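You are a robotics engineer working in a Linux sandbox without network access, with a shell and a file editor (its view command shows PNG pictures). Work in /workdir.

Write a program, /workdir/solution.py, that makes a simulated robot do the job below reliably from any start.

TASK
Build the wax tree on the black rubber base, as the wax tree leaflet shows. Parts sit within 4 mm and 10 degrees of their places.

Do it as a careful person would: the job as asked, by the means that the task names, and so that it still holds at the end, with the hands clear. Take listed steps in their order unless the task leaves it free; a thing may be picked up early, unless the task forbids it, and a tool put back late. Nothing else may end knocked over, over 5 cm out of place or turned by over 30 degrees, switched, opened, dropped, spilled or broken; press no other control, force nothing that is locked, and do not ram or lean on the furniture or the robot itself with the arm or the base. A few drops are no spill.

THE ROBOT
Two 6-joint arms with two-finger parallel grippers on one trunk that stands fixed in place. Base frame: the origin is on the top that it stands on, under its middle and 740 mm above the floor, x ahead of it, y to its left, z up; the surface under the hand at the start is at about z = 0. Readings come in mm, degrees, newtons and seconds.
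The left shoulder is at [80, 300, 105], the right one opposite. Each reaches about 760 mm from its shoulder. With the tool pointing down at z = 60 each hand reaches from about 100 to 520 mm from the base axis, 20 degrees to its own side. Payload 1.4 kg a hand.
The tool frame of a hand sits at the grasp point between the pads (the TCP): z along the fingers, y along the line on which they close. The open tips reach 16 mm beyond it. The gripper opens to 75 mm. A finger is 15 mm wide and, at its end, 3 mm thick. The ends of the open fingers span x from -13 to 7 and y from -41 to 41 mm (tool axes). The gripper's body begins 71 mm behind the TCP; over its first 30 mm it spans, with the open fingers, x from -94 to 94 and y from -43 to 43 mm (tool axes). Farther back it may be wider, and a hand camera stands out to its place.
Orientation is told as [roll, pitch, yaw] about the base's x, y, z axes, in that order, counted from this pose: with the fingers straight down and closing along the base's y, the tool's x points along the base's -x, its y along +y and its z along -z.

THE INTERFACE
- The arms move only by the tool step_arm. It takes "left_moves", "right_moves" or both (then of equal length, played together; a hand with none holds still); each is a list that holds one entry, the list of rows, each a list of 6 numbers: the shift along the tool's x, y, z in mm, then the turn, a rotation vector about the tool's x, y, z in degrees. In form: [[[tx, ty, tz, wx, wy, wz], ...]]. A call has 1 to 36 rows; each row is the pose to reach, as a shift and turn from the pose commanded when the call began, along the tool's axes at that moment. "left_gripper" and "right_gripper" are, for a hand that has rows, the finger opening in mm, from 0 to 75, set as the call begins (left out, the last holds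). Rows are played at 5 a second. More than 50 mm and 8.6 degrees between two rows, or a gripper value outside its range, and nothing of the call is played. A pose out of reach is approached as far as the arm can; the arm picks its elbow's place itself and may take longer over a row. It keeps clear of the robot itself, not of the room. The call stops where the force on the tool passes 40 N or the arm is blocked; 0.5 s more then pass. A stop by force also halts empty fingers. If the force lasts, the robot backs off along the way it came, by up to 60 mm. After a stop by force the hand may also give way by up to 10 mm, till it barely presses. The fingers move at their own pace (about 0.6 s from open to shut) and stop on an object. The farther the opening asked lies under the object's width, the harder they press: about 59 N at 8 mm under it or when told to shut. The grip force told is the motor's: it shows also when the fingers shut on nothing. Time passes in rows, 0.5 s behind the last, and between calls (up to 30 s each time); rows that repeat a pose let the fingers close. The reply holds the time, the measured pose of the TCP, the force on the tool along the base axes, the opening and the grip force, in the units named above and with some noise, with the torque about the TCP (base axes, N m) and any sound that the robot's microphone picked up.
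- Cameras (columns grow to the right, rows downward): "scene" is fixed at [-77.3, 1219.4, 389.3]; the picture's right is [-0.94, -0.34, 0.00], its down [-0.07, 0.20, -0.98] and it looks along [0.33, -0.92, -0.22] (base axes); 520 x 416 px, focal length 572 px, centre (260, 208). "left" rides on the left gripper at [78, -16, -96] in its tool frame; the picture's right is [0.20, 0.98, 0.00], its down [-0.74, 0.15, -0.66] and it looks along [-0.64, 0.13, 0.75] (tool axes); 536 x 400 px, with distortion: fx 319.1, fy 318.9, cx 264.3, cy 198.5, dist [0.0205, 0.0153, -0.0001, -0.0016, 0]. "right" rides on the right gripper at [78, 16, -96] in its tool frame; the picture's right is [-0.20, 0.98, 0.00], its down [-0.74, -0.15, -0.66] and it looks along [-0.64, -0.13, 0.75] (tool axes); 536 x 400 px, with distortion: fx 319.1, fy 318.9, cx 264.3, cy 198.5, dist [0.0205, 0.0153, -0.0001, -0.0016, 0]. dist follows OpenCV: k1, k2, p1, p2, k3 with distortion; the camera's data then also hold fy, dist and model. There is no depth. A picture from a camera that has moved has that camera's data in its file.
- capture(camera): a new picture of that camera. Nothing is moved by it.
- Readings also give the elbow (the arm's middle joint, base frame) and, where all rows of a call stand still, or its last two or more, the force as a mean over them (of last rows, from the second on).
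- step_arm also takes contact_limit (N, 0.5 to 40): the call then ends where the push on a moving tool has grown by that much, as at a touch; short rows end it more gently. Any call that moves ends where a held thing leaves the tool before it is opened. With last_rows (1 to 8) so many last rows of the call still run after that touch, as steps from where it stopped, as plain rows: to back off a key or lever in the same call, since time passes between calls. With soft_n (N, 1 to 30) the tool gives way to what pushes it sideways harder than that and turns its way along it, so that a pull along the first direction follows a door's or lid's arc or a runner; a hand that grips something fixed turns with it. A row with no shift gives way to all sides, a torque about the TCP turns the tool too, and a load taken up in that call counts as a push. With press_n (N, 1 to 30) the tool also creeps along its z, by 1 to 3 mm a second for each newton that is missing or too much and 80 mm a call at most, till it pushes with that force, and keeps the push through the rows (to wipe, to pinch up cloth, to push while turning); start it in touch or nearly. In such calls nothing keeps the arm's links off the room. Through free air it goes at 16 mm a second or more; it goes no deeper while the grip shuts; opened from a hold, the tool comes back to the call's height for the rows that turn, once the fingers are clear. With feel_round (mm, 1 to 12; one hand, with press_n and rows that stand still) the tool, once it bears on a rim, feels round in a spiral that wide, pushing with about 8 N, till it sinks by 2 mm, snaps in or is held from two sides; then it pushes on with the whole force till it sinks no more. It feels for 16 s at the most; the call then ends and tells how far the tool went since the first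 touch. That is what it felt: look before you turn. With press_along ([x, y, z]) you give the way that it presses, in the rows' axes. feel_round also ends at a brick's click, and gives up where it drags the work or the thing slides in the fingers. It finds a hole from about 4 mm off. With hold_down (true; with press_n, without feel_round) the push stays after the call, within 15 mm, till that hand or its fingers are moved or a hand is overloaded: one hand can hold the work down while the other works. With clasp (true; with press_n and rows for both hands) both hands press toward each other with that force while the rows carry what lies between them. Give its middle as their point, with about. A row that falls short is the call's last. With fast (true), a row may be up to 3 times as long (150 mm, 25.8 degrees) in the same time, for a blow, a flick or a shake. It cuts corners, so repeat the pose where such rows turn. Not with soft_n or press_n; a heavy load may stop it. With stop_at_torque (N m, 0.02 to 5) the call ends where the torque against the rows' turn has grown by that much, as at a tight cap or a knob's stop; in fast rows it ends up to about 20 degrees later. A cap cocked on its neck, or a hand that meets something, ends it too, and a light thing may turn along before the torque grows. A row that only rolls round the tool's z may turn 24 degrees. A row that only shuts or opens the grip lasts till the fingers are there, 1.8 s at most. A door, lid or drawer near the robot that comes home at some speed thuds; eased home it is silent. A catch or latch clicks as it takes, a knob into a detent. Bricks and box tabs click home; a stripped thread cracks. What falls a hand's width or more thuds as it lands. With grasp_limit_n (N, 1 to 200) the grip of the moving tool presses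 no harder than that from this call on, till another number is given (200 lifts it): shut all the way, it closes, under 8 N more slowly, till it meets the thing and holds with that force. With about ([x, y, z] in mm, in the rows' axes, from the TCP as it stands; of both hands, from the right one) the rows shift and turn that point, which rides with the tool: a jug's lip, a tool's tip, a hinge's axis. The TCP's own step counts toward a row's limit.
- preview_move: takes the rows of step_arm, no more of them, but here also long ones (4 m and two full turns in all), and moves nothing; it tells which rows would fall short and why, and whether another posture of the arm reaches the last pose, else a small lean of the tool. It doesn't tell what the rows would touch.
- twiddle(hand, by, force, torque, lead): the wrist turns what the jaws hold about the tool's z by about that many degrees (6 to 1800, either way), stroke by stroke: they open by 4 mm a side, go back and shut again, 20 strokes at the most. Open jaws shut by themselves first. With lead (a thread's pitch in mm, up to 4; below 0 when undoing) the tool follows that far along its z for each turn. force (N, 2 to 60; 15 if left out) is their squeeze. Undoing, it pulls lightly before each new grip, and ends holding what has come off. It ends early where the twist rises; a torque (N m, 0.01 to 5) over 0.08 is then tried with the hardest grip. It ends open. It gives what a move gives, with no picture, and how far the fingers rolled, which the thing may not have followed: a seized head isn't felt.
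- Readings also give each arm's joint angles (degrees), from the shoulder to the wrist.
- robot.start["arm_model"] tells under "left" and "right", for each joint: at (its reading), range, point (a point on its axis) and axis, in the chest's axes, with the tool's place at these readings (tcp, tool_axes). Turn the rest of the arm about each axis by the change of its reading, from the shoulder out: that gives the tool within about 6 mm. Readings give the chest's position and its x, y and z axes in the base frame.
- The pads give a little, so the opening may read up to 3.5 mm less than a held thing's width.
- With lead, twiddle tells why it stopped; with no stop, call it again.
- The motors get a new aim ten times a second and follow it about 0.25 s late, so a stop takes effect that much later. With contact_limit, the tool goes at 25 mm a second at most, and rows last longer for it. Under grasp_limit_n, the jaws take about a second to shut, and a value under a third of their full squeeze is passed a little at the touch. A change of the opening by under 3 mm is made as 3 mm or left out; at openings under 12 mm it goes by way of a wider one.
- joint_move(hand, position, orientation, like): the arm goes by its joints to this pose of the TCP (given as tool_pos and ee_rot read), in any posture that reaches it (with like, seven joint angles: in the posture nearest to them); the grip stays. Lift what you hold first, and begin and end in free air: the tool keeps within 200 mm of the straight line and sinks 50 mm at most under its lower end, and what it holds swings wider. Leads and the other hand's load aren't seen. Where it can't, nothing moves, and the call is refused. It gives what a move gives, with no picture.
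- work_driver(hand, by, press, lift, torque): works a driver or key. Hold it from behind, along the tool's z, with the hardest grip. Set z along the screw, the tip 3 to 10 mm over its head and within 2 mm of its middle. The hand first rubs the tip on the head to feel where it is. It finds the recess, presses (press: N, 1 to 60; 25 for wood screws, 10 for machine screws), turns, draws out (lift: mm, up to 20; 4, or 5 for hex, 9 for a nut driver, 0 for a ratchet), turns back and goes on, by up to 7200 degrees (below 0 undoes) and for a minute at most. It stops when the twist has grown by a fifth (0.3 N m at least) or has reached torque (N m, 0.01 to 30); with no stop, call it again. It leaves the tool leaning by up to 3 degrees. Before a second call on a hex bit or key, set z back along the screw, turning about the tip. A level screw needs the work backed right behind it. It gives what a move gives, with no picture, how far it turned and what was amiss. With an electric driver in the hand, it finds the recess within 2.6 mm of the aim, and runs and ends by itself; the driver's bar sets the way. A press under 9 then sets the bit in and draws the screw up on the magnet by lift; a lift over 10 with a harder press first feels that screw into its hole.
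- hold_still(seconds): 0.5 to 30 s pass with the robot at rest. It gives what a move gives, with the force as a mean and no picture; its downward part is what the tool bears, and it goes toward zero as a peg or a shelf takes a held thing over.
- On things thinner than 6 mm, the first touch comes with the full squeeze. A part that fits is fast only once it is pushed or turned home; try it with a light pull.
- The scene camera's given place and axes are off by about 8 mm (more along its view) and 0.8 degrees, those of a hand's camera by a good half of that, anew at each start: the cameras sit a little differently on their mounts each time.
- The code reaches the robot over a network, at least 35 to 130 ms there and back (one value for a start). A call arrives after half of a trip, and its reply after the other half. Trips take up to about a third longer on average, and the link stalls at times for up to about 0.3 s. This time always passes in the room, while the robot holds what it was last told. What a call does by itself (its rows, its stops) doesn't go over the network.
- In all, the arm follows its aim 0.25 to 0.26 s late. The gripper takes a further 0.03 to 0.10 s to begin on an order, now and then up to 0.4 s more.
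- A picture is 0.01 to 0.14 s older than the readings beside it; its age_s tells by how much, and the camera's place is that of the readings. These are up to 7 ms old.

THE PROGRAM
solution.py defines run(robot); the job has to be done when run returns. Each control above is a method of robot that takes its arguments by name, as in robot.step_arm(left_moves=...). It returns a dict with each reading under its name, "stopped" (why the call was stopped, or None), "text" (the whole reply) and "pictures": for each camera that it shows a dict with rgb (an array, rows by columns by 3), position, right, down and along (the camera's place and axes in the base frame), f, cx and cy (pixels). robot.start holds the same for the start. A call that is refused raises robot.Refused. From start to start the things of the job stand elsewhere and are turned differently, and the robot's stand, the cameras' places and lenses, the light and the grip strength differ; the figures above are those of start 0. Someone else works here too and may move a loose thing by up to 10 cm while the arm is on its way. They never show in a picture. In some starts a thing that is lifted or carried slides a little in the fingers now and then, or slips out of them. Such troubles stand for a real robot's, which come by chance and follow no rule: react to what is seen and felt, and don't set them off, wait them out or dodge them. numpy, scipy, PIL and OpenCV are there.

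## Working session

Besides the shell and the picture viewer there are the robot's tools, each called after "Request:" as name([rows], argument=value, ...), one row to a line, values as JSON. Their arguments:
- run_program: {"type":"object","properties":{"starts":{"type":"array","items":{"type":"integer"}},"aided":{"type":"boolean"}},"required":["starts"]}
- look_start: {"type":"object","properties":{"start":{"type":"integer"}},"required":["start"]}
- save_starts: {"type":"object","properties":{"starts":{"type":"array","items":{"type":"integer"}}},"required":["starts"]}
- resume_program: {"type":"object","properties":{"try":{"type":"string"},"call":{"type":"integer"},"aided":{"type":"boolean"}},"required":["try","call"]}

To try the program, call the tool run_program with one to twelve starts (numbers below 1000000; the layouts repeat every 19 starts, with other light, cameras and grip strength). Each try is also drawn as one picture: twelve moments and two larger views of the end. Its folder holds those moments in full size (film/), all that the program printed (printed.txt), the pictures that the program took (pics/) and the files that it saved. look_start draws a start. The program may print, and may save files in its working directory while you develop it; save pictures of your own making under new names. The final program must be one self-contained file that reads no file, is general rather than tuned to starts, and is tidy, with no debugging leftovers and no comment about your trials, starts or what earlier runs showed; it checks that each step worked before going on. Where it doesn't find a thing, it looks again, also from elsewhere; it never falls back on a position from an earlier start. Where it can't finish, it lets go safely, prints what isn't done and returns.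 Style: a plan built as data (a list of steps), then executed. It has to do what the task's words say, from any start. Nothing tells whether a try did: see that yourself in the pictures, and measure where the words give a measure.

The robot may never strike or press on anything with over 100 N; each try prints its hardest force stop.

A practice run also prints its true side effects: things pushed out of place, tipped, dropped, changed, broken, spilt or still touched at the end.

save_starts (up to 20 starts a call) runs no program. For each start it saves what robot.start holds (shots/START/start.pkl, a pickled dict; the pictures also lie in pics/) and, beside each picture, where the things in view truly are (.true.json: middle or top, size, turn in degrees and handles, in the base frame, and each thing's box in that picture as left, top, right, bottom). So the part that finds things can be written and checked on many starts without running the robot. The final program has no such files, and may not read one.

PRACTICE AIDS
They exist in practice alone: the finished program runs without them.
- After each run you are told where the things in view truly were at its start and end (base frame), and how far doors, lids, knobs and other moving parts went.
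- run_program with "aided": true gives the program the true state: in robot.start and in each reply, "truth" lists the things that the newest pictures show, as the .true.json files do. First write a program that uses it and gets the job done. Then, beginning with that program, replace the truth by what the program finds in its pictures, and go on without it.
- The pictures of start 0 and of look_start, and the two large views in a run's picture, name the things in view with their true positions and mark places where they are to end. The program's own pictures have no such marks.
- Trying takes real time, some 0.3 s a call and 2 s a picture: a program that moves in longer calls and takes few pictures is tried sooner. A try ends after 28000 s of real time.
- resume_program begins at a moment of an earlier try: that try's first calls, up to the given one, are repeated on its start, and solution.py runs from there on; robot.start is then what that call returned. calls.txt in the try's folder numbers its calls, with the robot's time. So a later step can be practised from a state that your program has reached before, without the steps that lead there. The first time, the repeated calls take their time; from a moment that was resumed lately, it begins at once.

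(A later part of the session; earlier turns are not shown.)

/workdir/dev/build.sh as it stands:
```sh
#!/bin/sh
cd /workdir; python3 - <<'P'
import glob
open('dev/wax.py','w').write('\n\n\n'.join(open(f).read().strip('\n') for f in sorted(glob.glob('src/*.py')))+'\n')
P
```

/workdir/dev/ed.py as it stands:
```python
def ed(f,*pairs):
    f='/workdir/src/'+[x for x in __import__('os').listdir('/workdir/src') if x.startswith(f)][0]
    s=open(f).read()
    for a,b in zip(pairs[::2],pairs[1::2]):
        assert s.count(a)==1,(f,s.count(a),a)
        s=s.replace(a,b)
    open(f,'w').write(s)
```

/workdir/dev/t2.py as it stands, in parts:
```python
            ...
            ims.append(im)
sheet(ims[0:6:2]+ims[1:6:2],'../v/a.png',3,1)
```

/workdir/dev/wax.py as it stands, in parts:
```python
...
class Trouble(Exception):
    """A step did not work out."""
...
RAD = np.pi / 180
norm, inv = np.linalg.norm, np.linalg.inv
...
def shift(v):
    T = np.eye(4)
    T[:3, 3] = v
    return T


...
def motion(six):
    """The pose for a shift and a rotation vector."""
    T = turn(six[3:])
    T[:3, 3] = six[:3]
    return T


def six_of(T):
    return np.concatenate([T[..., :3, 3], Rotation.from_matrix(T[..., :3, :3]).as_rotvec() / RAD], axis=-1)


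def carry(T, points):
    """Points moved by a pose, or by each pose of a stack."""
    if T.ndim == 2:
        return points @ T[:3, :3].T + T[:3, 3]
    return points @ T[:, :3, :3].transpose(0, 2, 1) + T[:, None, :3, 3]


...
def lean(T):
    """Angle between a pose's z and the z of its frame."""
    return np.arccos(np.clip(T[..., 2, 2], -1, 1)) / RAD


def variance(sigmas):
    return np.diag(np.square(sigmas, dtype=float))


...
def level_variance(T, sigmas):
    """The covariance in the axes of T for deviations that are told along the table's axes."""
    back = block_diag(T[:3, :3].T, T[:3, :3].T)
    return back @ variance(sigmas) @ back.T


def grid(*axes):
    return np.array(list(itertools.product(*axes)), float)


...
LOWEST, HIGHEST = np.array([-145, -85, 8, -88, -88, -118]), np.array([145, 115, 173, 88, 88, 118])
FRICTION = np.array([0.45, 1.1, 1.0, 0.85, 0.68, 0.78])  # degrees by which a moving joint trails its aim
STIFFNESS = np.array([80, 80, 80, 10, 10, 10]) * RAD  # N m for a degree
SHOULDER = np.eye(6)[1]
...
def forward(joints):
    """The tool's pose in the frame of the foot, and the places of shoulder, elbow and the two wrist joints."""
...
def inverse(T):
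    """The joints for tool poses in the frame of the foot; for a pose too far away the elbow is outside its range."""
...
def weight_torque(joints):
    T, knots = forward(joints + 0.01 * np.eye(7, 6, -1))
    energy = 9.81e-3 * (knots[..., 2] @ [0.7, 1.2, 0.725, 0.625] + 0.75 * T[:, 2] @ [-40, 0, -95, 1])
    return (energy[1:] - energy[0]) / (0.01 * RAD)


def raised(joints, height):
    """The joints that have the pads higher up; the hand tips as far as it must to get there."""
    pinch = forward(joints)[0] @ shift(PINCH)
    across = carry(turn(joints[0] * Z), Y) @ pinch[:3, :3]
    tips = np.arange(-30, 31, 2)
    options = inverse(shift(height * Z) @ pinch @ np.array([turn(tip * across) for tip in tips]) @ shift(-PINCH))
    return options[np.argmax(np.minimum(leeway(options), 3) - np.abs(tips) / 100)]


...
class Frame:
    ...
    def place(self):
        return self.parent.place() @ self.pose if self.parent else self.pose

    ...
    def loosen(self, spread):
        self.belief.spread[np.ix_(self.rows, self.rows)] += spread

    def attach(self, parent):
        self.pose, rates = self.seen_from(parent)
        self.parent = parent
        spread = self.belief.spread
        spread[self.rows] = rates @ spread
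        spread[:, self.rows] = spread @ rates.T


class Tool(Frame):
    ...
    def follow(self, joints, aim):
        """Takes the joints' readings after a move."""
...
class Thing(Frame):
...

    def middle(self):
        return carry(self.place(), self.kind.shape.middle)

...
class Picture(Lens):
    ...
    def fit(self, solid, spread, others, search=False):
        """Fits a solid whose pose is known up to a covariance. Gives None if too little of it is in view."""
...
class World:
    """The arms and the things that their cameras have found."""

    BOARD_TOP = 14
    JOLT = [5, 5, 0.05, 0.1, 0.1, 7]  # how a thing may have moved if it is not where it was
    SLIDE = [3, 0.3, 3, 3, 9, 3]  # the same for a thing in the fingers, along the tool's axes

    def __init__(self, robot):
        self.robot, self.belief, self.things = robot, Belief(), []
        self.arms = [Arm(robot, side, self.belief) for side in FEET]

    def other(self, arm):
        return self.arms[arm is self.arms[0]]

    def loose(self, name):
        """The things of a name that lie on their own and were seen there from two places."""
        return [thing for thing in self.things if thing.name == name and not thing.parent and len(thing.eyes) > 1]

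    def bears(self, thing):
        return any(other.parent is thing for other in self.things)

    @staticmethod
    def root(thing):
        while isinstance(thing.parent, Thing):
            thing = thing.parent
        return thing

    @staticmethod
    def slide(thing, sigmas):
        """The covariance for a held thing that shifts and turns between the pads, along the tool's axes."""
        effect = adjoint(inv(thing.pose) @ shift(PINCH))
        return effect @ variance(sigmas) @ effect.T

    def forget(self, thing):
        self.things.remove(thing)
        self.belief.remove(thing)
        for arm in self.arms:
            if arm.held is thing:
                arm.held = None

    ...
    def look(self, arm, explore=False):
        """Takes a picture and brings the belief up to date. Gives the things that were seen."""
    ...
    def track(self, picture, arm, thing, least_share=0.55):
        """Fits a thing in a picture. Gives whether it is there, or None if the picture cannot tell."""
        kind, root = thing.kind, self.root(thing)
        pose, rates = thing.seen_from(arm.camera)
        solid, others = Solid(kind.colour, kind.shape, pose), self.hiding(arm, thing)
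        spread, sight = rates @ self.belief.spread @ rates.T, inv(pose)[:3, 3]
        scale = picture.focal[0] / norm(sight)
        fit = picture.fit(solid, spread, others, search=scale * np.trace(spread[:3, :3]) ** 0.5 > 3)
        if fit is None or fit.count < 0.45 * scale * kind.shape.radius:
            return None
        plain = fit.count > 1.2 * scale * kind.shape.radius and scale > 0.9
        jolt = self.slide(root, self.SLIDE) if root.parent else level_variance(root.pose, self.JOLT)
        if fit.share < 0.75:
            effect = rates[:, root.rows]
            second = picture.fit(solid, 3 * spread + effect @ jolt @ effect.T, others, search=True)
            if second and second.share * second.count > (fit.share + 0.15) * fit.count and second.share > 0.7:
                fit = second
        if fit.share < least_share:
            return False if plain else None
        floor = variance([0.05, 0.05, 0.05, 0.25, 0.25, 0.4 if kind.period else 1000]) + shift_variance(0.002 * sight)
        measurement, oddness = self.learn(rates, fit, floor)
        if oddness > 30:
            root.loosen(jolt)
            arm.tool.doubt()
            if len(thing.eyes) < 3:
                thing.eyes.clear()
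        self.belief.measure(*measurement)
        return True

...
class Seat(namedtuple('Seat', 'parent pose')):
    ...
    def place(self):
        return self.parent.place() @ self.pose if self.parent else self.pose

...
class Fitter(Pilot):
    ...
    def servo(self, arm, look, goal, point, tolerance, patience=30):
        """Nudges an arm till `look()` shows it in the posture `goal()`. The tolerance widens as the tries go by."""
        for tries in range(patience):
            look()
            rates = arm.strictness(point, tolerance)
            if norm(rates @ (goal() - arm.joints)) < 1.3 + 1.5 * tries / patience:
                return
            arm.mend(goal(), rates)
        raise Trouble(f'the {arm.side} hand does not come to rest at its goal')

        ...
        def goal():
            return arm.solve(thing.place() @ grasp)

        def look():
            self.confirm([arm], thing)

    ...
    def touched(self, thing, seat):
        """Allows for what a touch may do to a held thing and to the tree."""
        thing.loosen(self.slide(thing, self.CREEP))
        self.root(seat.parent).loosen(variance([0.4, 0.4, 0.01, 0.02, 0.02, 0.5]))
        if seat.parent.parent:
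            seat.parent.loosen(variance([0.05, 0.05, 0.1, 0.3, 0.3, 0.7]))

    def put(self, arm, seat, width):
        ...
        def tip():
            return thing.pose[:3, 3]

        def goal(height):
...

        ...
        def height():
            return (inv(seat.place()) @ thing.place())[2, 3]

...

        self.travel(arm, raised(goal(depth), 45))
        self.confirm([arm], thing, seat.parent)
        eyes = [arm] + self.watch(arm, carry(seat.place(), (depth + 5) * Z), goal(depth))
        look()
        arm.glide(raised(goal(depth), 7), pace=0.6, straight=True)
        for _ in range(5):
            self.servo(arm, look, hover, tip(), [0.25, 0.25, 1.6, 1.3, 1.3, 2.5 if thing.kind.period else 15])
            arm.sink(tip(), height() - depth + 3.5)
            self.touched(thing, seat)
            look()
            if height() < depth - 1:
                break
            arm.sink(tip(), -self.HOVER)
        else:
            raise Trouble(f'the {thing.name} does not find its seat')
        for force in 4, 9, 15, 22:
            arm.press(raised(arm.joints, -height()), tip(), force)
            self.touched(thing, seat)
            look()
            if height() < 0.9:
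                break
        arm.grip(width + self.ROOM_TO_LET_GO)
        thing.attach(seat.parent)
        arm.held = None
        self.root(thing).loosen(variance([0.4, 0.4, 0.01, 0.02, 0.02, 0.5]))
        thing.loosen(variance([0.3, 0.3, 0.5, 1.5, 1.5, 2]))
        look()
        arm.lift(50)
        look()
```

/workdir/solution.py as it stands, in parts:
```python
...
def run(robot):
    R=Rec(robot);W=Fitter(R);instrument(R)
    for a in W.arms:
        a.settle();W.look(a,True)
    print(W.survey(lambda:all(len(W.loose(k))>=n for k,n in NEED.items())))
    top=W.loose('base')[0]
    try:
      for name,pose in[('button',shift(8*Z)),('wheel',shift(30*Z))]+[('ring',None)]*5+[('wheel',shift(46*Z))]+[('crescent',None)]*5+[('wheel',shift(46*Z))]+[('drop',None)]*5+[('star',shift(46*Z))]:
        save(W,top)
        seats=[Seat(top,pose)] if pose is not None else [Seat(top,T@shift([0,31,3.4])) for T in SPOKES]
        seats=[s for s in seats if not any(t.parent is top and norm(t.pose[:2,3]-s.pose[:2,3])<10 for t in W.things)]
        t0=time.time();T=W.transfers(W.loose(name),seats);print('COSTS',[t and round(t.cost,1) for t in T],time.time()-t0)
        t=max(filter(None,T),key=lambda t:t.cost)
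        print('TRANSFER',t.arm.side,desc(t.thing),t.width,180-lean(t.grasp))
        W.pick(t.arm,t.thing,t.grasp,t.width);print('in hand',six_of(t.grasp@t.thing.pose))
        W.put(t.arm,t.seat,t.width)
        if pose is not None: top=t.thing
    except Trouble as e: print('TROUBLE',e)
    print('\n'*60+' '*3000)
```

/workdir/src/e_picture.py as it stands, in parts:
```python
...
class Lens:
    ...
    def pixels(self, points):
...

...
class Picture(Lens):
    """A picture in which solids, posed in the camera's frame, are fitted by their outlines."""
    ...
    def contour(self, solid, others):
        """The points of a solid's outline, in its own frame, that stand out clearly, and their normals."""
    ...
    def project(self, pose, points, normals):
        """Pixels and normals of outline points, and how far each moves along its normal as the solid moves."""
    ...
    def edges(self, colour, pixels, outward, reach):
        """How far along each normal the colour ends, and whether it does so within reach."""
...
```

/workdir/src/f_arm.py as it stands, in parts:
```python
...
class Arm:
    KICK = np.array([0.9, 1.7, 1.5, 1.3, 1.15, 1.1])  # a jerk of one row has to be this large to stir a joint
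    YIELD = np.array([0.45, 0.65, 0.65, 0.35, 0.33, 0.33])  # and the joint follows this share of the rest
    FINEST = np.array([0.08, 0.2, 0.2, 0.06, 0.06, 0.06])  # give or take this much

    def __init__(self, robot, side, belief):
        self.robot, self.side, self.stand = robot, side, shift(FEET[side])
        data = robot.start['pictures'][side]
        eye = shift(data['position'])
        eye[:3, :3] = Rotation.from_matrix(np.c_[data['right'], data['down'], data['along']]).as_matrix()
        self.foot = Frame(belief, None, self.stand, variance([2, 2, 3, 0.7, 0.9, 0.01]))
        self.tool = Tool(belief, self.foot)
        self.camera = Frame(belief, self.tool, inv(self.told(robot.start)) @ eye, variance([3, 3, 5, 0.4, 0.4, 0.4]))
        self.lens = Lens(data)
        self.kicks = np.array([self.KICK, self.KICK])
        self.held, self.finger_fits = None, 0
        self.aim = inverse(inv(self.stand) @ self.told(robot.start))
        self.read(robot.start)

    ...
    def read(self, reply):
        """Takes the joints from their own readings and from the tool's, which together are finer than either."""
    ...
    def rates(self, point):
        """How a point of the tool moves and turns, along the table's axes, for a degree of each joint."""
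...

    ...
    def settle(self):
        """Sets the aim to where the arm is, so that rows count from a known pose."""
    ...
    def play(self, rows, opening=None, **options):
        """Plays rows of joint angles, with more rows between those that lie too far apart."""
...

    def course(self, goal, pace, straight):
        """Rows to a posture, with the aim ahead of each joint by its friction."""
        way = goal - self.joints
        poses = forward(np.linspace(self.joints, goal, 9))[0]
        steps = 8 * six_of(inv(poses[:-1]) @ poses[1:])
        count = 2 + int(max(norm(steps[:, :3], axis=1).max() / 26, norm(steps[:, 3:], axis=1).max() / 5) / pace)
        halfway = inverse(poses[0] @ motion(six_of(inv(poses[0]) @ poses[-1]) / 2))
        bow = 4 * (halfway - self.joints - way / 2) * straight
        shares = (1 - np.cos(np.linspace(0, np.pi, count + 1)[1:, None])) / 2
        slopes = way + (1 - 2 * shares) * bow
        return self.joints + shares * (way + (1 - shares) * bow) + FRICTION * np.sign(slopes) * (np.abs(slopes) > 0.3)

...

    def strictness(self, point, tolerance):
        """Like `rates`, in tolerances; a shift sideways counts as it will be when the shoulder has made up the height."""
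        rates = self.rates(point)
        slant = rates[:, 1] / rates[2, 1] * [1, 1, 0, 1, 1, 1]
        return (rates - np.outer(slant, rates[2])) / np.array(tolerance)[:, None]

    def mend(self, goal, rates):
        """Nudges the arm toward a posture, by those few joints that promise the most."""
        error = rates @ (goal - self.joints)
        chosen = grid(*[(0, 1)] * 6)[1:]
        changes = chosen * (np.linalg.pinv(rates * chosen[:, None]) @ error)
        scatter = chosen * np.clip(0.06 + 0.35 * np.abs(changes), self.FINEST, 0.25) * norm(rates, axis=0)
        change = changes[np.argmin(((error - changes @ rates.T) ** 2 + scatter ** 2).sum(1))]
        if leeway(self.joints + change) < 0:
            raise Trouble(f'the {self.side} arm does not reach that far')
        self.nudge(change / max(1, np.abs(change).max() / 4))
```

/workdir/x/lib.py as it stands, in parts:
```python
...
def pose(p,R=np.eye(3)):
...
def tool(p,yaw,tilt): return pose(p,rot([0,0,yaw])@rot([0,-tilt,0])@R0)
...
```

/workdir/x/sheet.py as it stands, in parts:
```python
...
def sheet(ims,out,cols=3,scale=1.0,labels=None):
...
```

View /workdir/v/a.png

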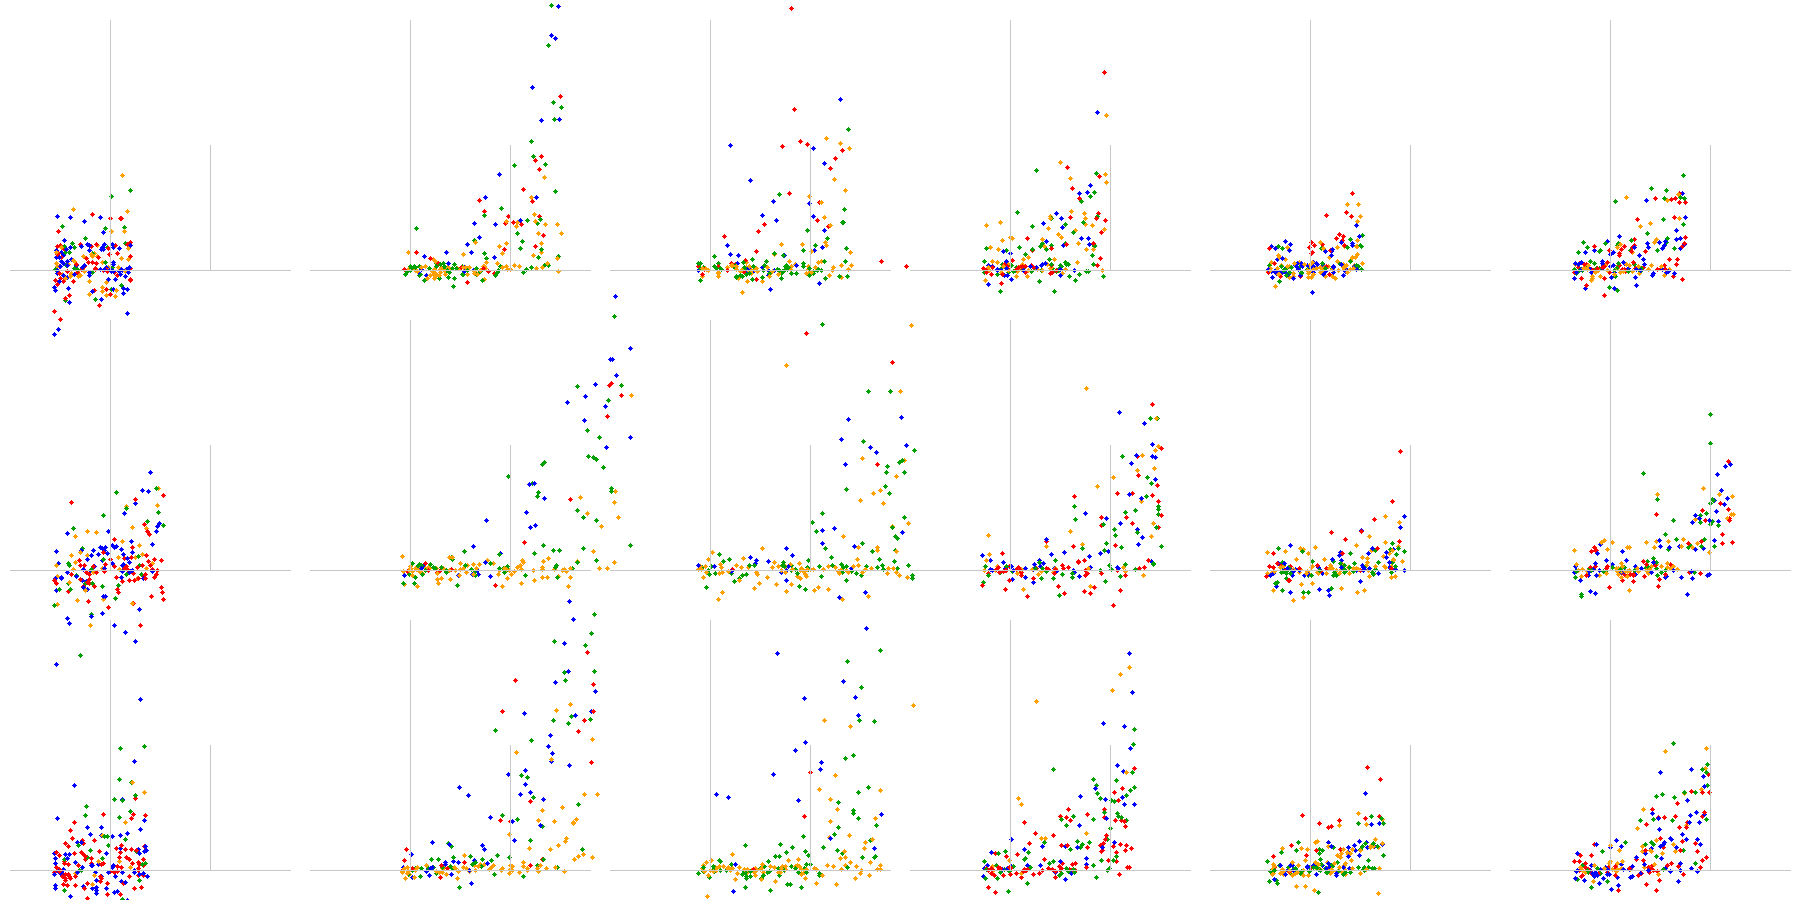

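```bash
cd /workdir/dev && cat > e1.py <<'E'
from ed import ed
ed('c_',"FRICTION = np.array([0.45, 1.1, 1.0, 0.85, 0.68, 0.78])  # degrees by which a moving joint trails its aim\n","",
"def raised(",'''def friction(joints):
    """By how many degrees each joint trails its aim, as it turns backward and as it turns forward."""
    load = weight_torque(joints) / STIFFNESS
    return np.array([0.45, 0.48, 0.5, 0.78, 0.66, 0.78]) + 0.15 * np.abs(load) + np.outer([-0.025, 0.025], load)


def raised(''')
s=open('../src/f_arm.py').read()
a=s.index('    def course');b=s.index('    def strictness')
s=s[:a]+'''    def lead(self, joints, way):
        """How far the aim has to be ahead of joints that are to move in a way."""
        back, forth = friction(joints) * self.drags
        return np.where(way > 0, forth, -back) * (way != 0)

    def course(self, goal, pace, straight):
        """The rows that lead to a posture, on the shortest way for the joints or for the tool."""
        way = goal - self.joints
        poses = forward(np.linspace(self.joints, goal, 9))[0]
        steps = 8 * six_of(inv(poses[:-1]) @ poses[1:])
        count = 2 + int(max(norm(steps[:, :3], axis=1).max() / 26, norm(steps[:, 3:], axis=1).max() / 5) / pace)
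        halfway = inverse(poses[0] @ motion(six_of(inv(poses[0]) @ poses[-1]) / 2))
        bow = 4 * (halfway - self.joints - way / 2) * straight
        shares = (1 - np.cos(np.linspace(0, np.pi, count + 1)[1:, None])) / 2
        slopes = way + (1 - 2 * shares) * bow
        return self.joints + shares * (way + (1 - shares) * bow) + self.lead(goal, slopes * (np.abs(slopes) > 0.3))

    def glide(self, goal, opening=None, pace=1.0, straight=False):
        """Goes to a posture, and learns from where the joints stop how much they drag."""
        rows = self.course(goal, pace, straight)
        self.play([rows, rows[-1], goal], opening)
        short, lead = goal - self.joints, rows[-1] - goal
        if np.abs(short).max() > 3:
            self.settle()
            raise Trouble(f'the {self.side} arm fell short')
        lesson = np.clip(short * lead / (lead ** 2 + 0.01), -0.4, 0.4)
        self.drags = np.clip(self.drags + 0.2 * lesson * [lead < 0, lead > 0], 0.5, 2)

    def lift(self, height):
        self.glide(raised(self.joints, height), pace=0.4, straight=True)

    def press(self, goal, point, force):
        """Goes to a posture nearby and bears down at a point of the tool. Then it lets up and stays where it is."""
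        lead = -force * self.rates(point)[2] / (1000 * RAD * STIFFNESS)
        rows = self.course(goal, 0.15, False)
        self.play([rows, rows[-1] + lead / 2] + [rows[-1] + lead] * 2)
        self.play([self.joints])

    def sink(self, point, depth):
        """Lowers a point of the tool by the shoulder alone, on a known arc, while friction locks the other joints."""
        self.nudge(-SHOULDER * depth / self.rates(point)[2, 1])

    def nudge(self, change):
        """Turns joints by a little. Small turns are made as jerks, whose size is learnt from how far the joints follow."""
        start, sign, size = self.joints, np.sign(change), np.abs(change)
        jerked, which = size < 0.6, ((sign > 0).astype(int), np.arange(6))
        lag, lead = friction(start)[which], self.lead(start, change * ~jerked)
        first = np.where(jerked, sign * (self.kicks[which] * lag + size / self.YIELD), lead + 0.7 * change)
        self.play([start + row for row in [first] + [lead + change] * (0 if jerked.all() else 3) + [change]])
        followed = (self.joints - start) * sign
        lesson = np.clip(0.4 * (size - followed) / self.YIELD, -0.3, 0.3) / lag + 0.08 * (followed < 0.04)
        self.kicks[which] = np.clip(self.kicks[which] + lesson * jerked * (size > 0), 0.8, 2.8)

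'''+s[b:]
open('../src/f_arm.py','w').write(s)
ed('f_',"KICK = np.array([0.9, 1.7, 1.5, 1.3, 1.15, 1.1])  # a jerk of one row has to be this large to stir a joint",
"KICK = np.array([2, 1.45, 1.4, 1.35, 1.5, 1.35])  # a jerk of one row stirs a joint at this many times its friction",
"[0.45, 0.65, 0.65, 0.35, 0.33, 0.33]","[0.45, 0.65, 0.65, 0.45, 0.4, 0.4]",
"self.kicks = np.array([self.KICK, self.KICK])","self.kicks, self.drags = np.array([self.KICK, self.KICK]), np.ones((2, 6))",
'by those few joints that promise the most."""','by those few joints that promise the most. Tells whether any did."""',
"grid(*[(0, 1)] * 6)[1:]","grid(*[(0, 1)] * 6)",
"        self.nudge(change / max(1, np.abs(change).max() / 4))\n","        if change.any():\n            self.nudge(change / max(1, np.abs(change).max() / 4))\n        return change.any()\n")
ed('g_','''    @staticmethod
    def root(thing):
        while isinstance(thing.parent, Thing):
            thing = thing.parent
        return thing

''','',
'''    def forget(self, thing):''','''    def jolt(self, thing):
        """The covariance for how a thing may have moved on its own, if it is not where it was."""
        if isinstance(thing.parent, Tool):
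            return self.slide(thing, self.SLIDE)
        return variance(self.WOBBLE) if thing.parent else level_variance(thing.pose, self.SHOVE)

    def forget(self, thing):''',
'''    JOLT = [5, 5, 0.05, 0.1, 0.1, 7]  # how a thing may have moved if it is not where it was
    SLIDE = [3, 0.3, 3, 3, 9, 3]  # the same for a thing in the fingers, along the tool's axes
''','''    SHOVE = [4, 4, 0.05, 0.1, 0.1, 6]  # how a thing may move on the table,
    WOBBLE = [0.3, 0.3, 0.6, 3, 3, 4]  # in its seat,
    SLIDE = [3, 0.3, 3, 3, 9, 3]  # and in the fingers, along the tool's axes
''',
"        kind, root = thing.kind, self.root(thing)\n","        kind = thing.kind\n",
'''        jolt = self.slide(root, self.SLIDE) if root.parent else level_variance(root.pose, self.JOLT)
        if fit.share < 0.75:
            effect = rates[:, root.rows]
            second = picture.fit(solid, 3 * spread + effect @ jolt @ effect.T, others, search=True)
''','''        if fit.share < 0.75:
            jolts = sum(rates[:, each.rows] @ self.jolt(each) @ rates[:, each.rows].T for each in thing.stack())
            second = picture.fit(solid, 3 * spread + jolts, others, search=True)
''',"            root.loosen(jolt)\n","            for each in thing.stack():\n                each.loosen(self.jolt(each))\n")
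ed('d_',"    def middle(self):",'''    def stack(self):
        """This thing and those that it sits on."""
        return [self] + (self.parent.stack() if isinstance(self.parent, Thing) else [])

    def middle(self):''')
ed('i_','''            if norm(rates @ (goal() - arm.joints)) < 1.3 + 1.5 * tries / patience:
                return
            arm.mend(goal(), rates)
''','''            if norm(rates @ (goal() - arm.joints)) < 1.3 + 1.5 * tries / patience or not arm.mend(goal(), rates):
                return
''','''        self.root(seat.parent).loosen(variance([0.4, 0.4, 0.01, 0.02, 0.02, 0.5]))
        if seat.parent.parent:
            seat.parent.loosen(variance([0.05, 0.05, 0.1, 0.3, 0.3, 0.7]))
''','''        for each in seat.parent.stack():
            each.loosen(self.jolt(each) * (0.05 if each.parent else 0.005))
''',"arm.sink(tip(), height() - depth + 3.5)","arm.sink(tip(), height() - depth + 3)",
"            arm.sink(tip(), -self.HOVER)\n","            arm.sink(tip(), -self.HOVER - 1)\n",
'''        for force in 4, 9, 15, 22:
            arm.press(raised(arm.joints, -height()), tip(), force)
            self.touched(thing, seat)
            look()
            if height() < 0.9:
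                break
''','''        for force in 2, 5, 9, 14:
            if height() < 1.8:
                break
            if seat.pose[:2, 3].any():
                arm.sink(tip(), height() - 0.8)
            else:
                arm.press(raised(arm.joints, -height()), tip(), force)
            self.touched(thing, seat)
            look()
''','''        self.root(thing).loosen(variance([0.4, 0.4, 0.01, 0.02, 0.02, 0.5]))
        thing.loosen(variance([0.3, 0.3, 0.5, 1.5, 1.5, 2]))
''','''        thing.loosen(variance([0.3, 0.3, 1.5, 2.5, 2.5, 3]))
''',"        thing.attach(seat.parent)\n","        self.touched(thing, seat)\n        thing.attach(seat.parent)\n")
s=open('util.py').read()
s=s.replace("'base',six_of(s.root(seat.parent).pose) if seat.parent else '')","'on',six_of(seat.parent.place()) if seat.parent else '')")
open('util.py','w').write(s)
E
python3 e1.py && sh build.sh && sed -i 's/shift(8\*Z)/shift(8.4*Z)/' ../solution.py && cat > lg.sh <<'E'
#!/bin/sh
# lg.sh run : compact log
cat /workdir/runs/$(printf %03d $1)_start${2:-*}/printed.txt | grep -v '^ *$'
E
chmod +x lg.sh
```

```text
(no output)
```

Request:
run_program(starts=[19], aided=true)

```text
start 19: the program crashed; ended at 488 s after 395 calls; force stops 0; side effects: none; picture: runs/017_start19/film.png
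truly, at the start (base frame, mm): rubber sprue base middle [385.0, 41.0, 13.0], turned 142.0 degrees; wax sprue button middle [147.0, 178.0, 21.0], turned -57.0 degrees; wax runner wheel middle [281.0, 267.0, 29.0], turned -57.0 degrees; wax ring pattern middle [292.0, -172.0, 24.0], turned -96.0 degrees; wax ring pattern middle [338.0, -177.0, 24.0], turned -96.0 degrees; wax ring pattern middle [384.0, -181.0, 24.0], turned -96.0 degrees; wax ring pattern middle [430.0, -186.0, 24.0], turned -96.0 degrees; wax ring pattern middle [475.0, -190.0, 24.0], turned -96.0 degrees; wax runner wheel middle [416.0, 433.0, 29.0], turned -86.0 degrees; wax crescent pattern middle [297.0, -122.0, 20.0], turned -96.0 degrees; wax crescent pattern middle [343.0, -127.0, 20.0], turned -96.0 degrees; wax crescent pattern middle [389.0, -132.0, 20.0], turned -96.0 degrees; wax crescent pattern middle [435.0, -136.0, 20.0], turned -96.0 degrees; wax crescent pattern middle [480.0, -141.0, 20.0], turned -96.0 degrees; wax runner wheel middle [419.0, 335.0, 29.0], turned -81.0 degrees; wax drop pattern middle [244.0, 166.0, 24.0], turned -87.0 degrees
truly, at the end (base frame, mm): rubber sprue base middle [385.0, 41.0, 13.0], turned 142.0 degrees; wax sprue button middle [385.0, 41.0, 28.0], turned 3.0 degrees; wax runner wheel middle [383.0, 39.0, 66.0], turned -49.0 degrees; wax ring pattern middle [361.0, 22.0, 60.0], turned -42.0 degrees; wax ring pattern middle [394.0, 72.0, 60.0], turned 166.0 degrees; wax ring pattern middle [416.0, 45.0, 60.0], turned -75.0 degrees; wax ring pattern middle [359.0, 56.0, 60.0], turned -117.0 degrees; wax ring pattern middle [398.0, 14.0, 60.0], turned -152.0 degrees; wax runner wheel middle [416.0, 433.0, 29.0], turned -86.0 degrees; wax crescent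 pattern middle [298.0, -122.0, 20.0], turned -96.0 degrees; wax crescent pattern middle [343.0, -127.0, 20.0], turned -96.0 degrees; wax crescent pattern middle [389.0, -132.0, 20.0], turned -96.0 degrees; wax crescent pattern middle [435.0, -136.0, 20.0], turned -96.0 degrees; wax crescent pattern middle [361.0, 20.0, 102.0], turned -48.0 degrees; wax runner wheel middle [382.0, 42.0, 112.0], turned -120.0 degrees; wax drop pattern middle [244.0, 166.0, 24.0], turned -87.0 degrees
27/5 ri1.00/22/1
      in seat [-0.05  0.79  2.53  2.99  0.85  0.51] sd [0.21 0.5  0.21] on [388.96  38.3   83.37   0.45  -0.25 -12.81]
      nudge [0.   0.24 0.   0.   0.   0.  ] got [ 0.02  0.51 -0.01 -0.01  0.03 -0.01]
      SINK 1.7 [ 0.02  0.51 -0.01 -0.01  0.03 -0.01] F [ 0.5  0.7 -0.2]
388 t482.6 look r wh0.83/138/5 wh0.83/125/6 ba0.88/66/2 cr*0.79/56/1 ri0.94/108/2 ri1.00/47/4 ri0.90/50/9 ri0.71/42/3 dr0.97/29/2 dr0.88/26/2 dr0.77/26/3
      in seat [-0.03  0.19 -0.91  5.14  0.8   0.65] sd [0.27 0.63 0.27] on [388.67  37.94  83.83   1.86  -1.56 -12.8 ]
389 t482.6 look l wh0.97/99/7 ri1.00/26/1 ri1.00/28/3 ri1.00/21/1 cr*0.57/14/1
      in seat [-0.01  0.41 -0.62  5.85  0.8   0.62] sd [0.23 0.33 0.17] on [388.82  38.14  83.81   2.21  -1.9  -12.79]
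      grip (34,) 33.8 0.0
391 t484.4 look r wh0.84/150/6 wh0.86/125/6 ba0.89/65/2 cr0.93/90/3 ri0.97/101/3 ri0.98/54/386 ri0.88/59/4 ri0.64/36/4 dr0.93/29/1 dr0.88/26/2 dr0.77/26/2
      in seat [ 0.14  0.7  -0.38  1.44  0.1   2.56] sd [0.29 0.59 0.32] on [388.87  38.82  83.96  -0.2   -0.56 -13.53]
392 t484.4 look l wh0.95/99/3 ri1.00/33/0 ri0.97/30/9 ri1.00/24/4
      in seat [ 0.23  0.73 -0.34  1.43  0.14  2.41] sd [0.27 0.59 0.3 ] on [389.32  38.82  83.51   0.07  -0.04 -12.93]
      glide right [47. 22. 68. 63. -3.  7.] err [ 0.01 -0.02 -0.12  0.1  -0.02 -0.03] [363.  16. 171.] F [-1.1 -0.4 -0.7]
394 t487.3 look r wh0.97/156/1 wh0.85/82/2 ba1.00/34/0 cr1.00/70/6 ri0.96/75/5 ri0.90/39/7 ri0.90/49/5 ri0.64/25/3 dr0.96/23/2 dr0.79/24/4 dr0.77/22/3 st0.94/17/1
      in seat [ 0.1   0.81 -0.21  0.8   0.09  1.85] sd [0.22 0.43 0.26] on [389.37  38.79  83.51   0.16   0.1  -12.65]
395 t487.3 look l wh0.97/99/0 ri0.94/32/16 ri1.00/28/4 ri0.93/29/3 cr0.81/37/5
      in seat [ 0.04  0.48 -0.26  0.02  0.2   1.33] sd [0.19 0.27 0.13] on [389.35  38.85  83.5    0.18   0.09 -12.67]
CHECKPOINT 395
Traceback (most recent call last):
  File "solution.py", line 15, in run
    t0=time.time();T=W.transfers(W.loose(name),seats);print('COSTS',[t and round(t.cost,1) for t in T],time.time()-t0)
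                     ~~~~~~~~~~~^^^^^^^^^^^^^^^^^^^^^
  File "/workdir/dev/wax.py", line 1278, in transfers
    kind, best = things[0].kind, [None] * len(seats)
                 ~~~~~~^^^
IndexError: list index out of range
```

```bash
cd /workdir; dev/lg.sh 17 | awk '/CHECKPOINT/{f=1} f' | grep -E -A2 'SINK|PRESS|grip \([1-9]|TRANSFER|LOST|MISS|COSTS' | grep -E 'SINK|PRESS|grip|TRANSFER|LOST|MISS|COSTS|in seat' | sed -E 's/ sd \[[^]]*\]//' | cut -c1-190
```

```text
COSTS [np.float64(9.8)] 0.29237961769104004
TRANSFER left button(152.8,177.7,-0.1 y0 l0.1 e2 m0) 19 10.000000000000028
      SINK 6.8 [ 0.07  0.48 -0.04  0.07  0.    0.03] F [-1.4  0.8 -1. ]
      in seat [-0.19  0.21 18.63  1.17  0.22  0.62] on [390.21  39.22  -0.07  -0.07  -0.13   0.01]
      SINK -4.0 [ 0.01 -0.34  0.15 -0.09 -0.    0.  ] F [ 2.6 -1.8 -0.3]
      in seat [-0.25 -0.05 19.99  0.92  0.28  0.62] on [390.16  39.28  -0.06  -0.07  -0.16   0.01]
      SINK 5.2 [-0.01  0.48  0.   -0.03  0.01 -0.  ] F [ 1.  -0.3  1. ]
      in seat [-0.01 -0.04 17.    1.39  0.3   0.31] on [390.14  39.18  -0.07  -0.08  -0.18   0.02]
      SINK -4.0 [-0.02 -0.29 -0.02  0.03 -0.01 -0.01] F [ 0.6 -1.3  0.3]
      in seat [-0.05 -0.39 18.77  1.13  0.36  0.34] on [390.08  39.12  -0.07  -0.08  -0.19   0.02]
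      SINK 4.5 [-0.06  0.44  0.03  0.01  0.01 -0.02] F [-0.1 -0.7 -0.4]
      in seat [-0.    0.01 16.36  1.33  0.33  0.36] on [390.08  39.13  -0.07  -0.08  -0.2    0.02]
      PRESS 2 [ 0.    0.38  3.13 -3.51  0.    0.  ] got [ 0.08  0.12  3.44 -3.62 -0.1   0.03] F [ 0.8 -0.5  3. ]
      in seat [-0.3   0.52  0.61  1.23  0.56  0.31] on [390.01  39.47  -0.08  -0.08  -0.21   0.03]
      grip (30,) 29.6 0.1
      in seat [-0.41  0.53  0.64 -0.93  0.09  1.28] on [390.01  39.35  -0.08  -0.08  -0.21  -0.88]
COSTS [np.float64(6.1)] 0.18307065963745117
TRANSFER left wheel(289.3,267.0,-0.1 y51 l0.1 e8 m0) 19 25.00000000000003
      SINK 5.4 [-0.    0.63  0.02 -0.01 -0.01 -0.01] F [ 0.  -0.5  0. ]
      in seat [-0.19 -0.13  8.96  1.13  0.24  1.07] on [389.79  39.07   8.09  -0.65  -0.13  60.39]
      PRESS 2 [ 0.    0.25  1.71 -1.96 -0.    0.  ] got [ 0.03 -0.01  2.15 -2.32  0.07  0.  ] F [ 0.7 -0.6  1.8]
      in seat [ 0.06  0.57 -0.12  1.02  0.23  1.06] on [389.82  39.07   8.03  -0.56  -0.1   60.37]
      grip (30,) 30.0 0.0
      in seat [ 0.08  0.55 -0.18  0.73 -0.32  1.08] on [389.75  39.05   8.04  -0.55  -0.1   60.36]
COSTS [np.float64(9.2), np.float64(11.2), np.float64(9.2), np.float64(10.4), np.float64(10.6)] 0.1009063720703125
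TRANSFER right ring(295.6,-173.6,5.0 y84 l0.3 e5 m0) 6 19.99999999999997
      SINK 6.5 [-0.04  1.09  0.    0.1   0.   -0.02] F [-2.3 -1.2 -1.4]
      in seat [ 0.8   0.5   4.68  1.24 -0.11  2.2 ] on [389.33  39.61  37.68   0.21  -0.01  61.68]
      SINK 3.9 [-0.02  0.38  0.02 -0.08 -0.06  0.03] F [-0.9 -1.  -0.6]
      in seat [0.51 0.74 2.24 1.77 0.2  2.4 ] on [389.26  39.56  37.51   0.07  -0.17  61.43]
      SINK 1.5 [-0.02  0.54  0.03  0.03  0.09 -0.01] F [ 0.1  0.1 -1.2]
      in seat [ 0.29  0.79 -0.18  6.96 -0.48  2.41] on [388.87  39.33  37.77   0.76  -4.79  61.06]
      grip (17,) 16.7 0.1
171 t229.0 look r wh0.69/199/20 ba0.89/95/3 ri0.77/60/55 wh0.83/54/2 dr0.69/29/1 dr0.75/28/3 drMISS
      in seat [ 0.46  1.74 -0.9  -3.48  1.14  4.01] on [390.11  43.27  38.13  -0.51  -3.9   60.7 ]
COSTS [np.float64(9.6), np.float64(9.6), np.float64(10.7), np.float64(11.0)] 0.07583189010620117
TRANSFER right ring(341.7,-177.8,5.0 y84 l0.4 e9 m0) 6 30.0
180 t242.3 look r ri1.00/57/1 ri0.98/56/1 ri1.00/81/1 ba1.00/39/1 cr0.84/44/3 cr0.59/41/5 wh0.74/62/7 cr0.85/41/2 ri1.00/18/2 cr0.93/42/3 cr0.91/47/1 riMISS
182 t244.5 look r ri0.98/62/2 ri0.96/78/2 ri0.93/90/1 cr0.79/43/1 crMISS cr0.76/46/3 ba0.87/31/3 wh0.84/62/1 cr0.88/50/1 cr0.93/42/1 riMISS
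184 t246.5 look r ri0.76/78/1 ri0.86/94/4 ri0.96/109/2 cr0.59/32/3 ba0.97/32/6 cr0.84/49/4 wh0.77/56/6 cr0.83/30/2 crMISS riMISS
187 t250.5 look r ri*0.70/44/3 ri0.92/91/1 ri0.95/106/2 cr0.78/46/0 cr0.90/48/4 cr0.79/33/2 crMISS LOST ['crescent(301.3,-123.4,5.1 y84 l0.1 e7 m3)']
      SINK 8.1 [ 0.01  1.26 -0.17  0.13  0.   -0.02] F [-2.3 -4.  -2.2]
      in seat [ 0.21  0.39  6.    1.28 -1.13 -2.84] on [388.7   38.63  36.61  -0.63   2.39  61.83]
      SINK 2.0 [ 0.02  0.2  -0.31  0.19 -0.01  0.02] F [ 0.  -0.1 -0.2]
      in seat [ 0.    0.2   4.01 -0.95  0.44 -3.38] on [389.54  39.37  37.5    0.28  -0.14  62.22]
      SINK 3.1 [-0.02  0.56  0.07 -0.01  0.02 -0.  ] F [-1.7 -1.3 -0.5]
      in seat [ 1.38 -0.04  2.64  3.63  0.84 -4.08] on [387.84  38.95  36.51  -3.02   3.87  62.86]
      grip (17,) 16.7 0.0
      in seat [ 0.06 -0.54 -0.53 -5.53  1.93 -5.16] on [390.66  38.92  38.56   1.41  -3.37  63.31]
COSTS [np.float64(10.1), np.float64(10.1), np.float64(11.3)] 0.06780385971069336
TRANSFER right ring(387.4,-183.0,5.0 y84 l0.5 e16 m0) 6 30.0
219 t288.1 look r ri0.92/65/4 ri0.98/82/2 ri0.97/87/2 cr0.70/43/1 crMISS ba0.90/58/3 cr0.73/48/3 wh0.79/24/1 cr0.91/47/3
221 t290.1 look r ri0.58/76/2 ri0.93/92/9 ri0.96/100/1 cr0.61/33/3 ba0.90/49/5 cr0.88/50/1 wh0.60/20/4 crMISS
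224 t293.9 look r ri*0.71/38/3 ri0.89/90/1 ri0.96/96/1 cr0.74/43/0 ba0.90/40/4 cr0.92/52/1 crMISS LOST ['crescent(347.1,-128.4,5.0 y84 l0.2 e14 m3)']
230 t303.5 look r wh0.79/146/0 ri*0.89/55/4 ri0.93/46/4 ri0.78/68/2 dr0.82/22/1 dr0.79/24/5 drMISS drMISS
      in seat [-0.08 -0.67 52.81 -0.29 -0.78 -0.19] on [389.43  39.22  37.69  -0.26  -0.06  62.74]
233 t306.1 look r wh0.74/227/1 ba0.86/63/10 ri0.97/75/4 ri*0.76/58/1 riMISS dr0.81/16/4 st0.73/37/3 dr0.55/29/6 drMISS
      in seat [-0.13 -0.25 14.62 -0.07  0.26 -0.27] on [389.5   39.02  37.69  -0.25  -0.05  62.73]
      SINK 7.2 [ 0.03  0.92 -0.   -0.02 -0.    0.07] F [-1.1 -1.4  0.1]
237 t309.9 look r wh0.70/238/1 ba0.84/68/5 ri0.97/80/1 ri*0.73/51/4 ri0.67/70/4 drMISS st0.79/24/2 drMISS LOST ['drop(249.1,164.8,4.9 y93 l0.2 e9 m3)']
      in seat [0.4  0.16 5.43 0.48 0.29 0.69] on [389.62  38.79  37.59  -0.39   0.03  62.74]
      SINK 4.6 [ 0.08  0.53  0.01 -0.01 -0.01  0.02] F [-1.1 -1.1 -0.2]
240 t311.6 look r wh0.68/242/1 ba0.82/74/1 ri0.96/81/12 ri*0.82/44/3 riMISS st0.71/14/0 drMISS
      in seat [0.02 0.51 0.75 1.65 2.01 1.51] on [389.42  38.88  37.59  -0.28  -0.6   61.85]
      grip (17,) 16.7 0.0
243 t313.4 look r wh0.61/246/2 ba0.76/74/1 ri0.96/106/1247 ri0.67/88/11 wh0.77/26/2 drMISS LOST ['drop(295.2,167.3,4.9 y93 l0.3 e9 m3)']
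      in seat [ 0.19  0.07  1.45 -2.6   2.48  2.98] on [389.04  37.92  36.84  -0.63   2.99  60.94]
COSTS [np.float64(10.8), np.float64(10.8)] 0.04804229736328125
TRANSFER right ring(433.2,-188.0,5.0 y84 l0.6 e16 m0) 6 30.0
252 t326.0 look r ri0.94/67/4 ri0.96/78/2 cr0.68/44/1 crMISS cr0.85/48/3 ba0.98/45/4 wh0.86/28/1 ri0.62/60/7
254 t327.9 look r ri0.61/80/1 ri0.97/93/6 cr0.55/20/2 ba0.92/39/3 riMISS crMISS
257 t332.0 look r ri*0.67/33/2 ri0.95/96/3 cr0.82/44/2 ba0.88/52/1 wh0.74/42/4 crMISS ri0.77/52/4 LOST ['crescent(392.9,-133.0,5.1 y84 l0.3 e16 m3)']
      SINK 6.0 [ 0.01  0.53  0.01  0.02  0.   -0.02] F [ 0.2 -0.9  0.6]
      in seat [ 0.09 -0.06  7.85  0.02  1.01 -0.08] on [389.01  39.05  37.81   0.01  -0.01  61.69]
      SINK 6.9 [ 0.02  0.58  0.02  0.   -0.    0.02] F [ 0.3 -0.4  0.3]
      in seat [-0.73  0.28  2.82 -0.73  3.5  -1.29] on [389.4   39.52  37.88   1.29  -0.28  62.96]
      SINK 2.4 [-0.02  0.43 -0.01 -0.02  0.   -0.02] F [ 0.1 -1.  -0.3]
      in seat [-0.28  0.48 -0.07 -0.12  3.57 -1.79] on [389.35  39.05  37.91   0.46   0.31  63.68]
      grip (17,) 16.7 0.0
      in seat [-0.88  0.17  0.02 -1.89  6.48 -1.28] on [389.29  39.04  37.75   0.06   0.27  63.21]
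COSTS [np.float64(11.6)] 0.024182796478271484
TRANSFER right ring(479.3,-192.8,4.9 y84 l0.5 e18 m0) 6 30.0
290 t372.6 look r ri0.98/65/4 cr0.64/47/3 crMISS ba0.94/68/5 wh0.85/71/5 ri0.68/25/4 ri0.78/32/2
292 t374.5 look r ri0.61/71/1 ba0.85/60/3 wh0.76/70/4 ri0.83/23/4 crMISS
295 t378.2 look r ri*0.70/47/2 ba0.84/67/3 wh0.82/67/9 ri0.89/18/3 ri0.77/31/2 crMISS LOST ['crescent(438.7,-138.1,5.0 y84 l0.5 e20 m3)']
      SINK 4.5 [ 0.04  0.64  0.02 -0.01 -0.02  0.02] F [-1.2 -1.2  0. ]
      in seat [ 0.58  2.06  6.84 -3.9   4.12  1.3 ] on [388.64  36.04  38.07   2.57  -2.33  63.66]
      SINK 5.7 [-0.    0.53  0.   -0.05  0.02 -0.01] F [0.  0.9 1. ]
      in seat [-0.26 -0.47  5.15 -5.26  1.86  5.23] on [389.73  39.28  36.52   3.98   0.15  59.49]
      SINK 2.7 [ 0.    0.25  0.01  0.07  0.01 -0.01] F [-0.6 -0.1 -0.8]
      in seat [ 0.18 -0.44  2.73 -4.67  1.67  5.33] on [389.18  38.75  36.77   3.35   0.36  59.13]
      SINK 1.3 [ 0.02  0.1  -0.02 -0.   -0.04  0.01] F [0.1 0.7 0.2]
      in seat [ 0.   -0.19  2.12 -6.38  1.93  5.34] on [389.98  39.18  37.07   5.2   -0.28  58.78]
      grip (17,) 16.7 0.1
      in seat [-0.17 -0.41  0.13 -4.35  5.8   5.16] on [390.52  39.16  37.46   0.66  -0.17  59.32]
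COSTS [np.float64(7.6)] 0.1341996192932129
TRANSFER left wheel(427.9,334.1,0.0 y26 l0.1 e14 m0) 19 25.0
      SINK 6.9 [-0.01  0.84 -0.04  0.04  0.02  0.01] F [-0.6 -0.2  1.4]
      in seat [ 0.07 -0.06  9.21  0.33  1.19  0.26] on [389.76  39.05  37.83   0.56   0.16  58.34]
      PRESS 2 [-0.   -0.14  2.3  -2.16 -0.   -0.  ] got [ 0.02  0.01  2.12 -2.2   0.01 -0.03] F [ 1.1 -1.7  5.3]
      in seat [-0.54  0.14 -0.04 -0.11 -0.33  0.24] on [390.02  38.83  37.79   1.97   1.03  58.39]
      grip (30,) 30.0 0.0
      in seat [-0.48 -0.13 -0.18  0.28 -0.23 -0.05] on [389.59  38.96  37.71   0.26   0.5   58.65]
COSTS [np.float64(16.1), np.float64(13.9), np.float64(17.2), np.float64(13.9), np.float64(15.1)] 0.04991936683654785
TRANSFER right crescent(484.3,-142.9,5.0 y84 l0.3 e19 m0) 23 30.0
378 t475.0 look r wh0.91/164/1 wh0.90/124/3 ba0.91/54/2 cr*0.83/77/2 ri0.96/103/9 ri0.98/49/3 ri0.84/45/5 riMISS dr0.92/25/1 dr0.81/27/2 dr0.81/27/3
      in seat [ 0.82 -0.79 12.92 -0.02  0.3   0.  ] on [389.4   38.94  83.37   0.1    0.15 -13.36]
      SINK 6.5 [ 0.02  0.9   0.01 -0.01 -0.01 -0.07] F [0.1 0.6 0.5]
      in seat [-0.21  0.3   6.35  2.77  0.92  0.8 ] on [389.05  38.29  83.54   1.07  -0.56 -13.25]
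      SINK 5.8 [-0.    0.51  0.    0.02 -0.01  0.01] F [0.8 1.4 0.4]
      in seat [-0.08  0.81  2.56  3.01  0.85  0.57] on [389.    38.22  83.42   0.46  -0.26 -12.86]
      SINK 1.7 [ 0.02  0.51 -0.01 -0.01  0.03 -0.01] F [ 0.5  0.7 -0.2]
      in seat [-0.03  0.19 -0.91  5.14  0.8   0.65] on [388.67  37.94  83.83   1.86  -1.56 -12.8 ]
      grip (34,) 33.8 0.0
      in seat [ 0.14  0.7  -0.38  1.44  0.1   2.56] on [388.87  38.82  83.96  -0.2   -0.56 -13.53]
    t0=time.time();T=W.transfers(W.loose(name),seats);print('COSTS',[t and round(t.cost,1) for t in T],time.time()-t0)
```

```bash
cd /workdir/dev && cat > data.py <<'E'
from util import *
import json,glob
from PIL import Image
def looks(run,start='*'):
    d=glob.glob(f'/workdir/runs/{run:03d}_start{start}')[0]
    fs=sorted((f for f in glob.glob(d+'/pics/*.json') if not f.split('/')[-1].startswith('000')),key=lambda f:int(f.split('/')[-1].split('_')[0]))
    L=list(records(d+'/looks.pkl'))
    assert abs(len(L)-len(fs))<2,(len(L),len(fs))
    for l,f in zip(L,fs): l['file']=f;assert l['side'] in f
    return {l['n']:l for l in L}
def picture(l):
    d=json.load(open(l['file']));d['rgb']=np.array(Image.open(l['file'][:-4]+'png').convert('RGB'));return Picture(d)
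def scene(l):
    """(name,solid,others,seen,misses)"""
    hands=[Solid('black',sh,T@shift(s*o/2*Y)) for T,o in l['tools'] for s,sh in FINGERS.items()]+[Solid('black',PALM,T) for T,o in l['tools']]
    def inview(s):
        m=carry(s.pose,s.shape.middle);return (np.abs(m[:2])<m[2]*np.array([.83,.62])+1.3*s.shape.radius).all()
    S=[(n,Solid(KINDS[n].colour,KINDS[n].shape,T),a,b) for n,T,a,b in l['things']];S=[s for s in S if inview(s[1])];hands=list(filter(inview,hands))
    for n,s,a,b in S:
        o=hands+[x[1] for x in S if x[1] is not s];P=l['cam']@s.pose
        if KINDS[n].foot and P[2,3]<14 and lean(P)<30: o.append(Solid('wood',BOARD,inv(l['cam'])@shift(P[:3,3]*[1,1,0])))
        yield n,s,o,a,b
def crop(p,s,o,size=480,mask=True):
    P,N=p.contour(s,o);px,n,_=p.project(s.pose,P,N);off,f=p.edges(s.colour,px,n,2)
    u=p.pixels(carry(s.pose,s.shape.points));w=int((u.max(0)-u.min(0)).max())+14;c=((u.max(0)+u.min(0)-w)/2).astype(int);K=size/w
    im=cv2.resize(cv2.warpAffine(255*(p.rgb/255).clip(0,1)**.8,np.c_[np.eye(2),-c],(w,w)).astype(np.uint8),(size,size),interpolation=cv2.INTER_LINEAR)
    m=cv2.resize(cv2.warpAffine(p.masks[s.colour],np.c_[np.eye(2),-c],(w,w)),(size,size))>.5
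    if mask: im[cv2.morphologyEx(m.astype(np.uint8),cv2.MORPH_GRADIENT,np.ones((2,2)))>0]=255
    for u,d,e,ok in zip(px,n,off,f):
        a=((u-c+.5)*K).astype(int);b=((u+d*e-c+.5)*K).astype(int)
        cv2.line(im,a,b,(255,255,0));cv2.circle(im,b,2,((0,255,255) if abs(e)<1 else (255,255,0)) if ok else (255,0,255),-1)
    return im
if __name__=='__main__':
    r=sys.argv[1].split(':');L=looks(int(r[0]),*r[1:]);ims=[];lab=[]
    for a in sys.argv[2:]:
        n,name,*m=a.split(':');l=L[int(n)];p=picture(l)
        for nm,s,o,seen,mis in sorted(scene(l),key=lambda x:norm(x[1].pose[:3,3])):
            if nm.startswith(name) and (not m or mis) and len(p.contour(s,o)[0]): ims.append(crop(p,s,o));lab.append(a);break
    sheet(ims,'../v/a.png',4,1,lab)
E
OMP_NUM_THREADS=1 python3 data.py 17 184:cr:m 221:cr:m 233:ri:m 237:dr:m 243:wh 243:ba 221:ri 184:ri:m 233:st 389:cr 254:cr 378:ri:m
```

```text
(no output)
```

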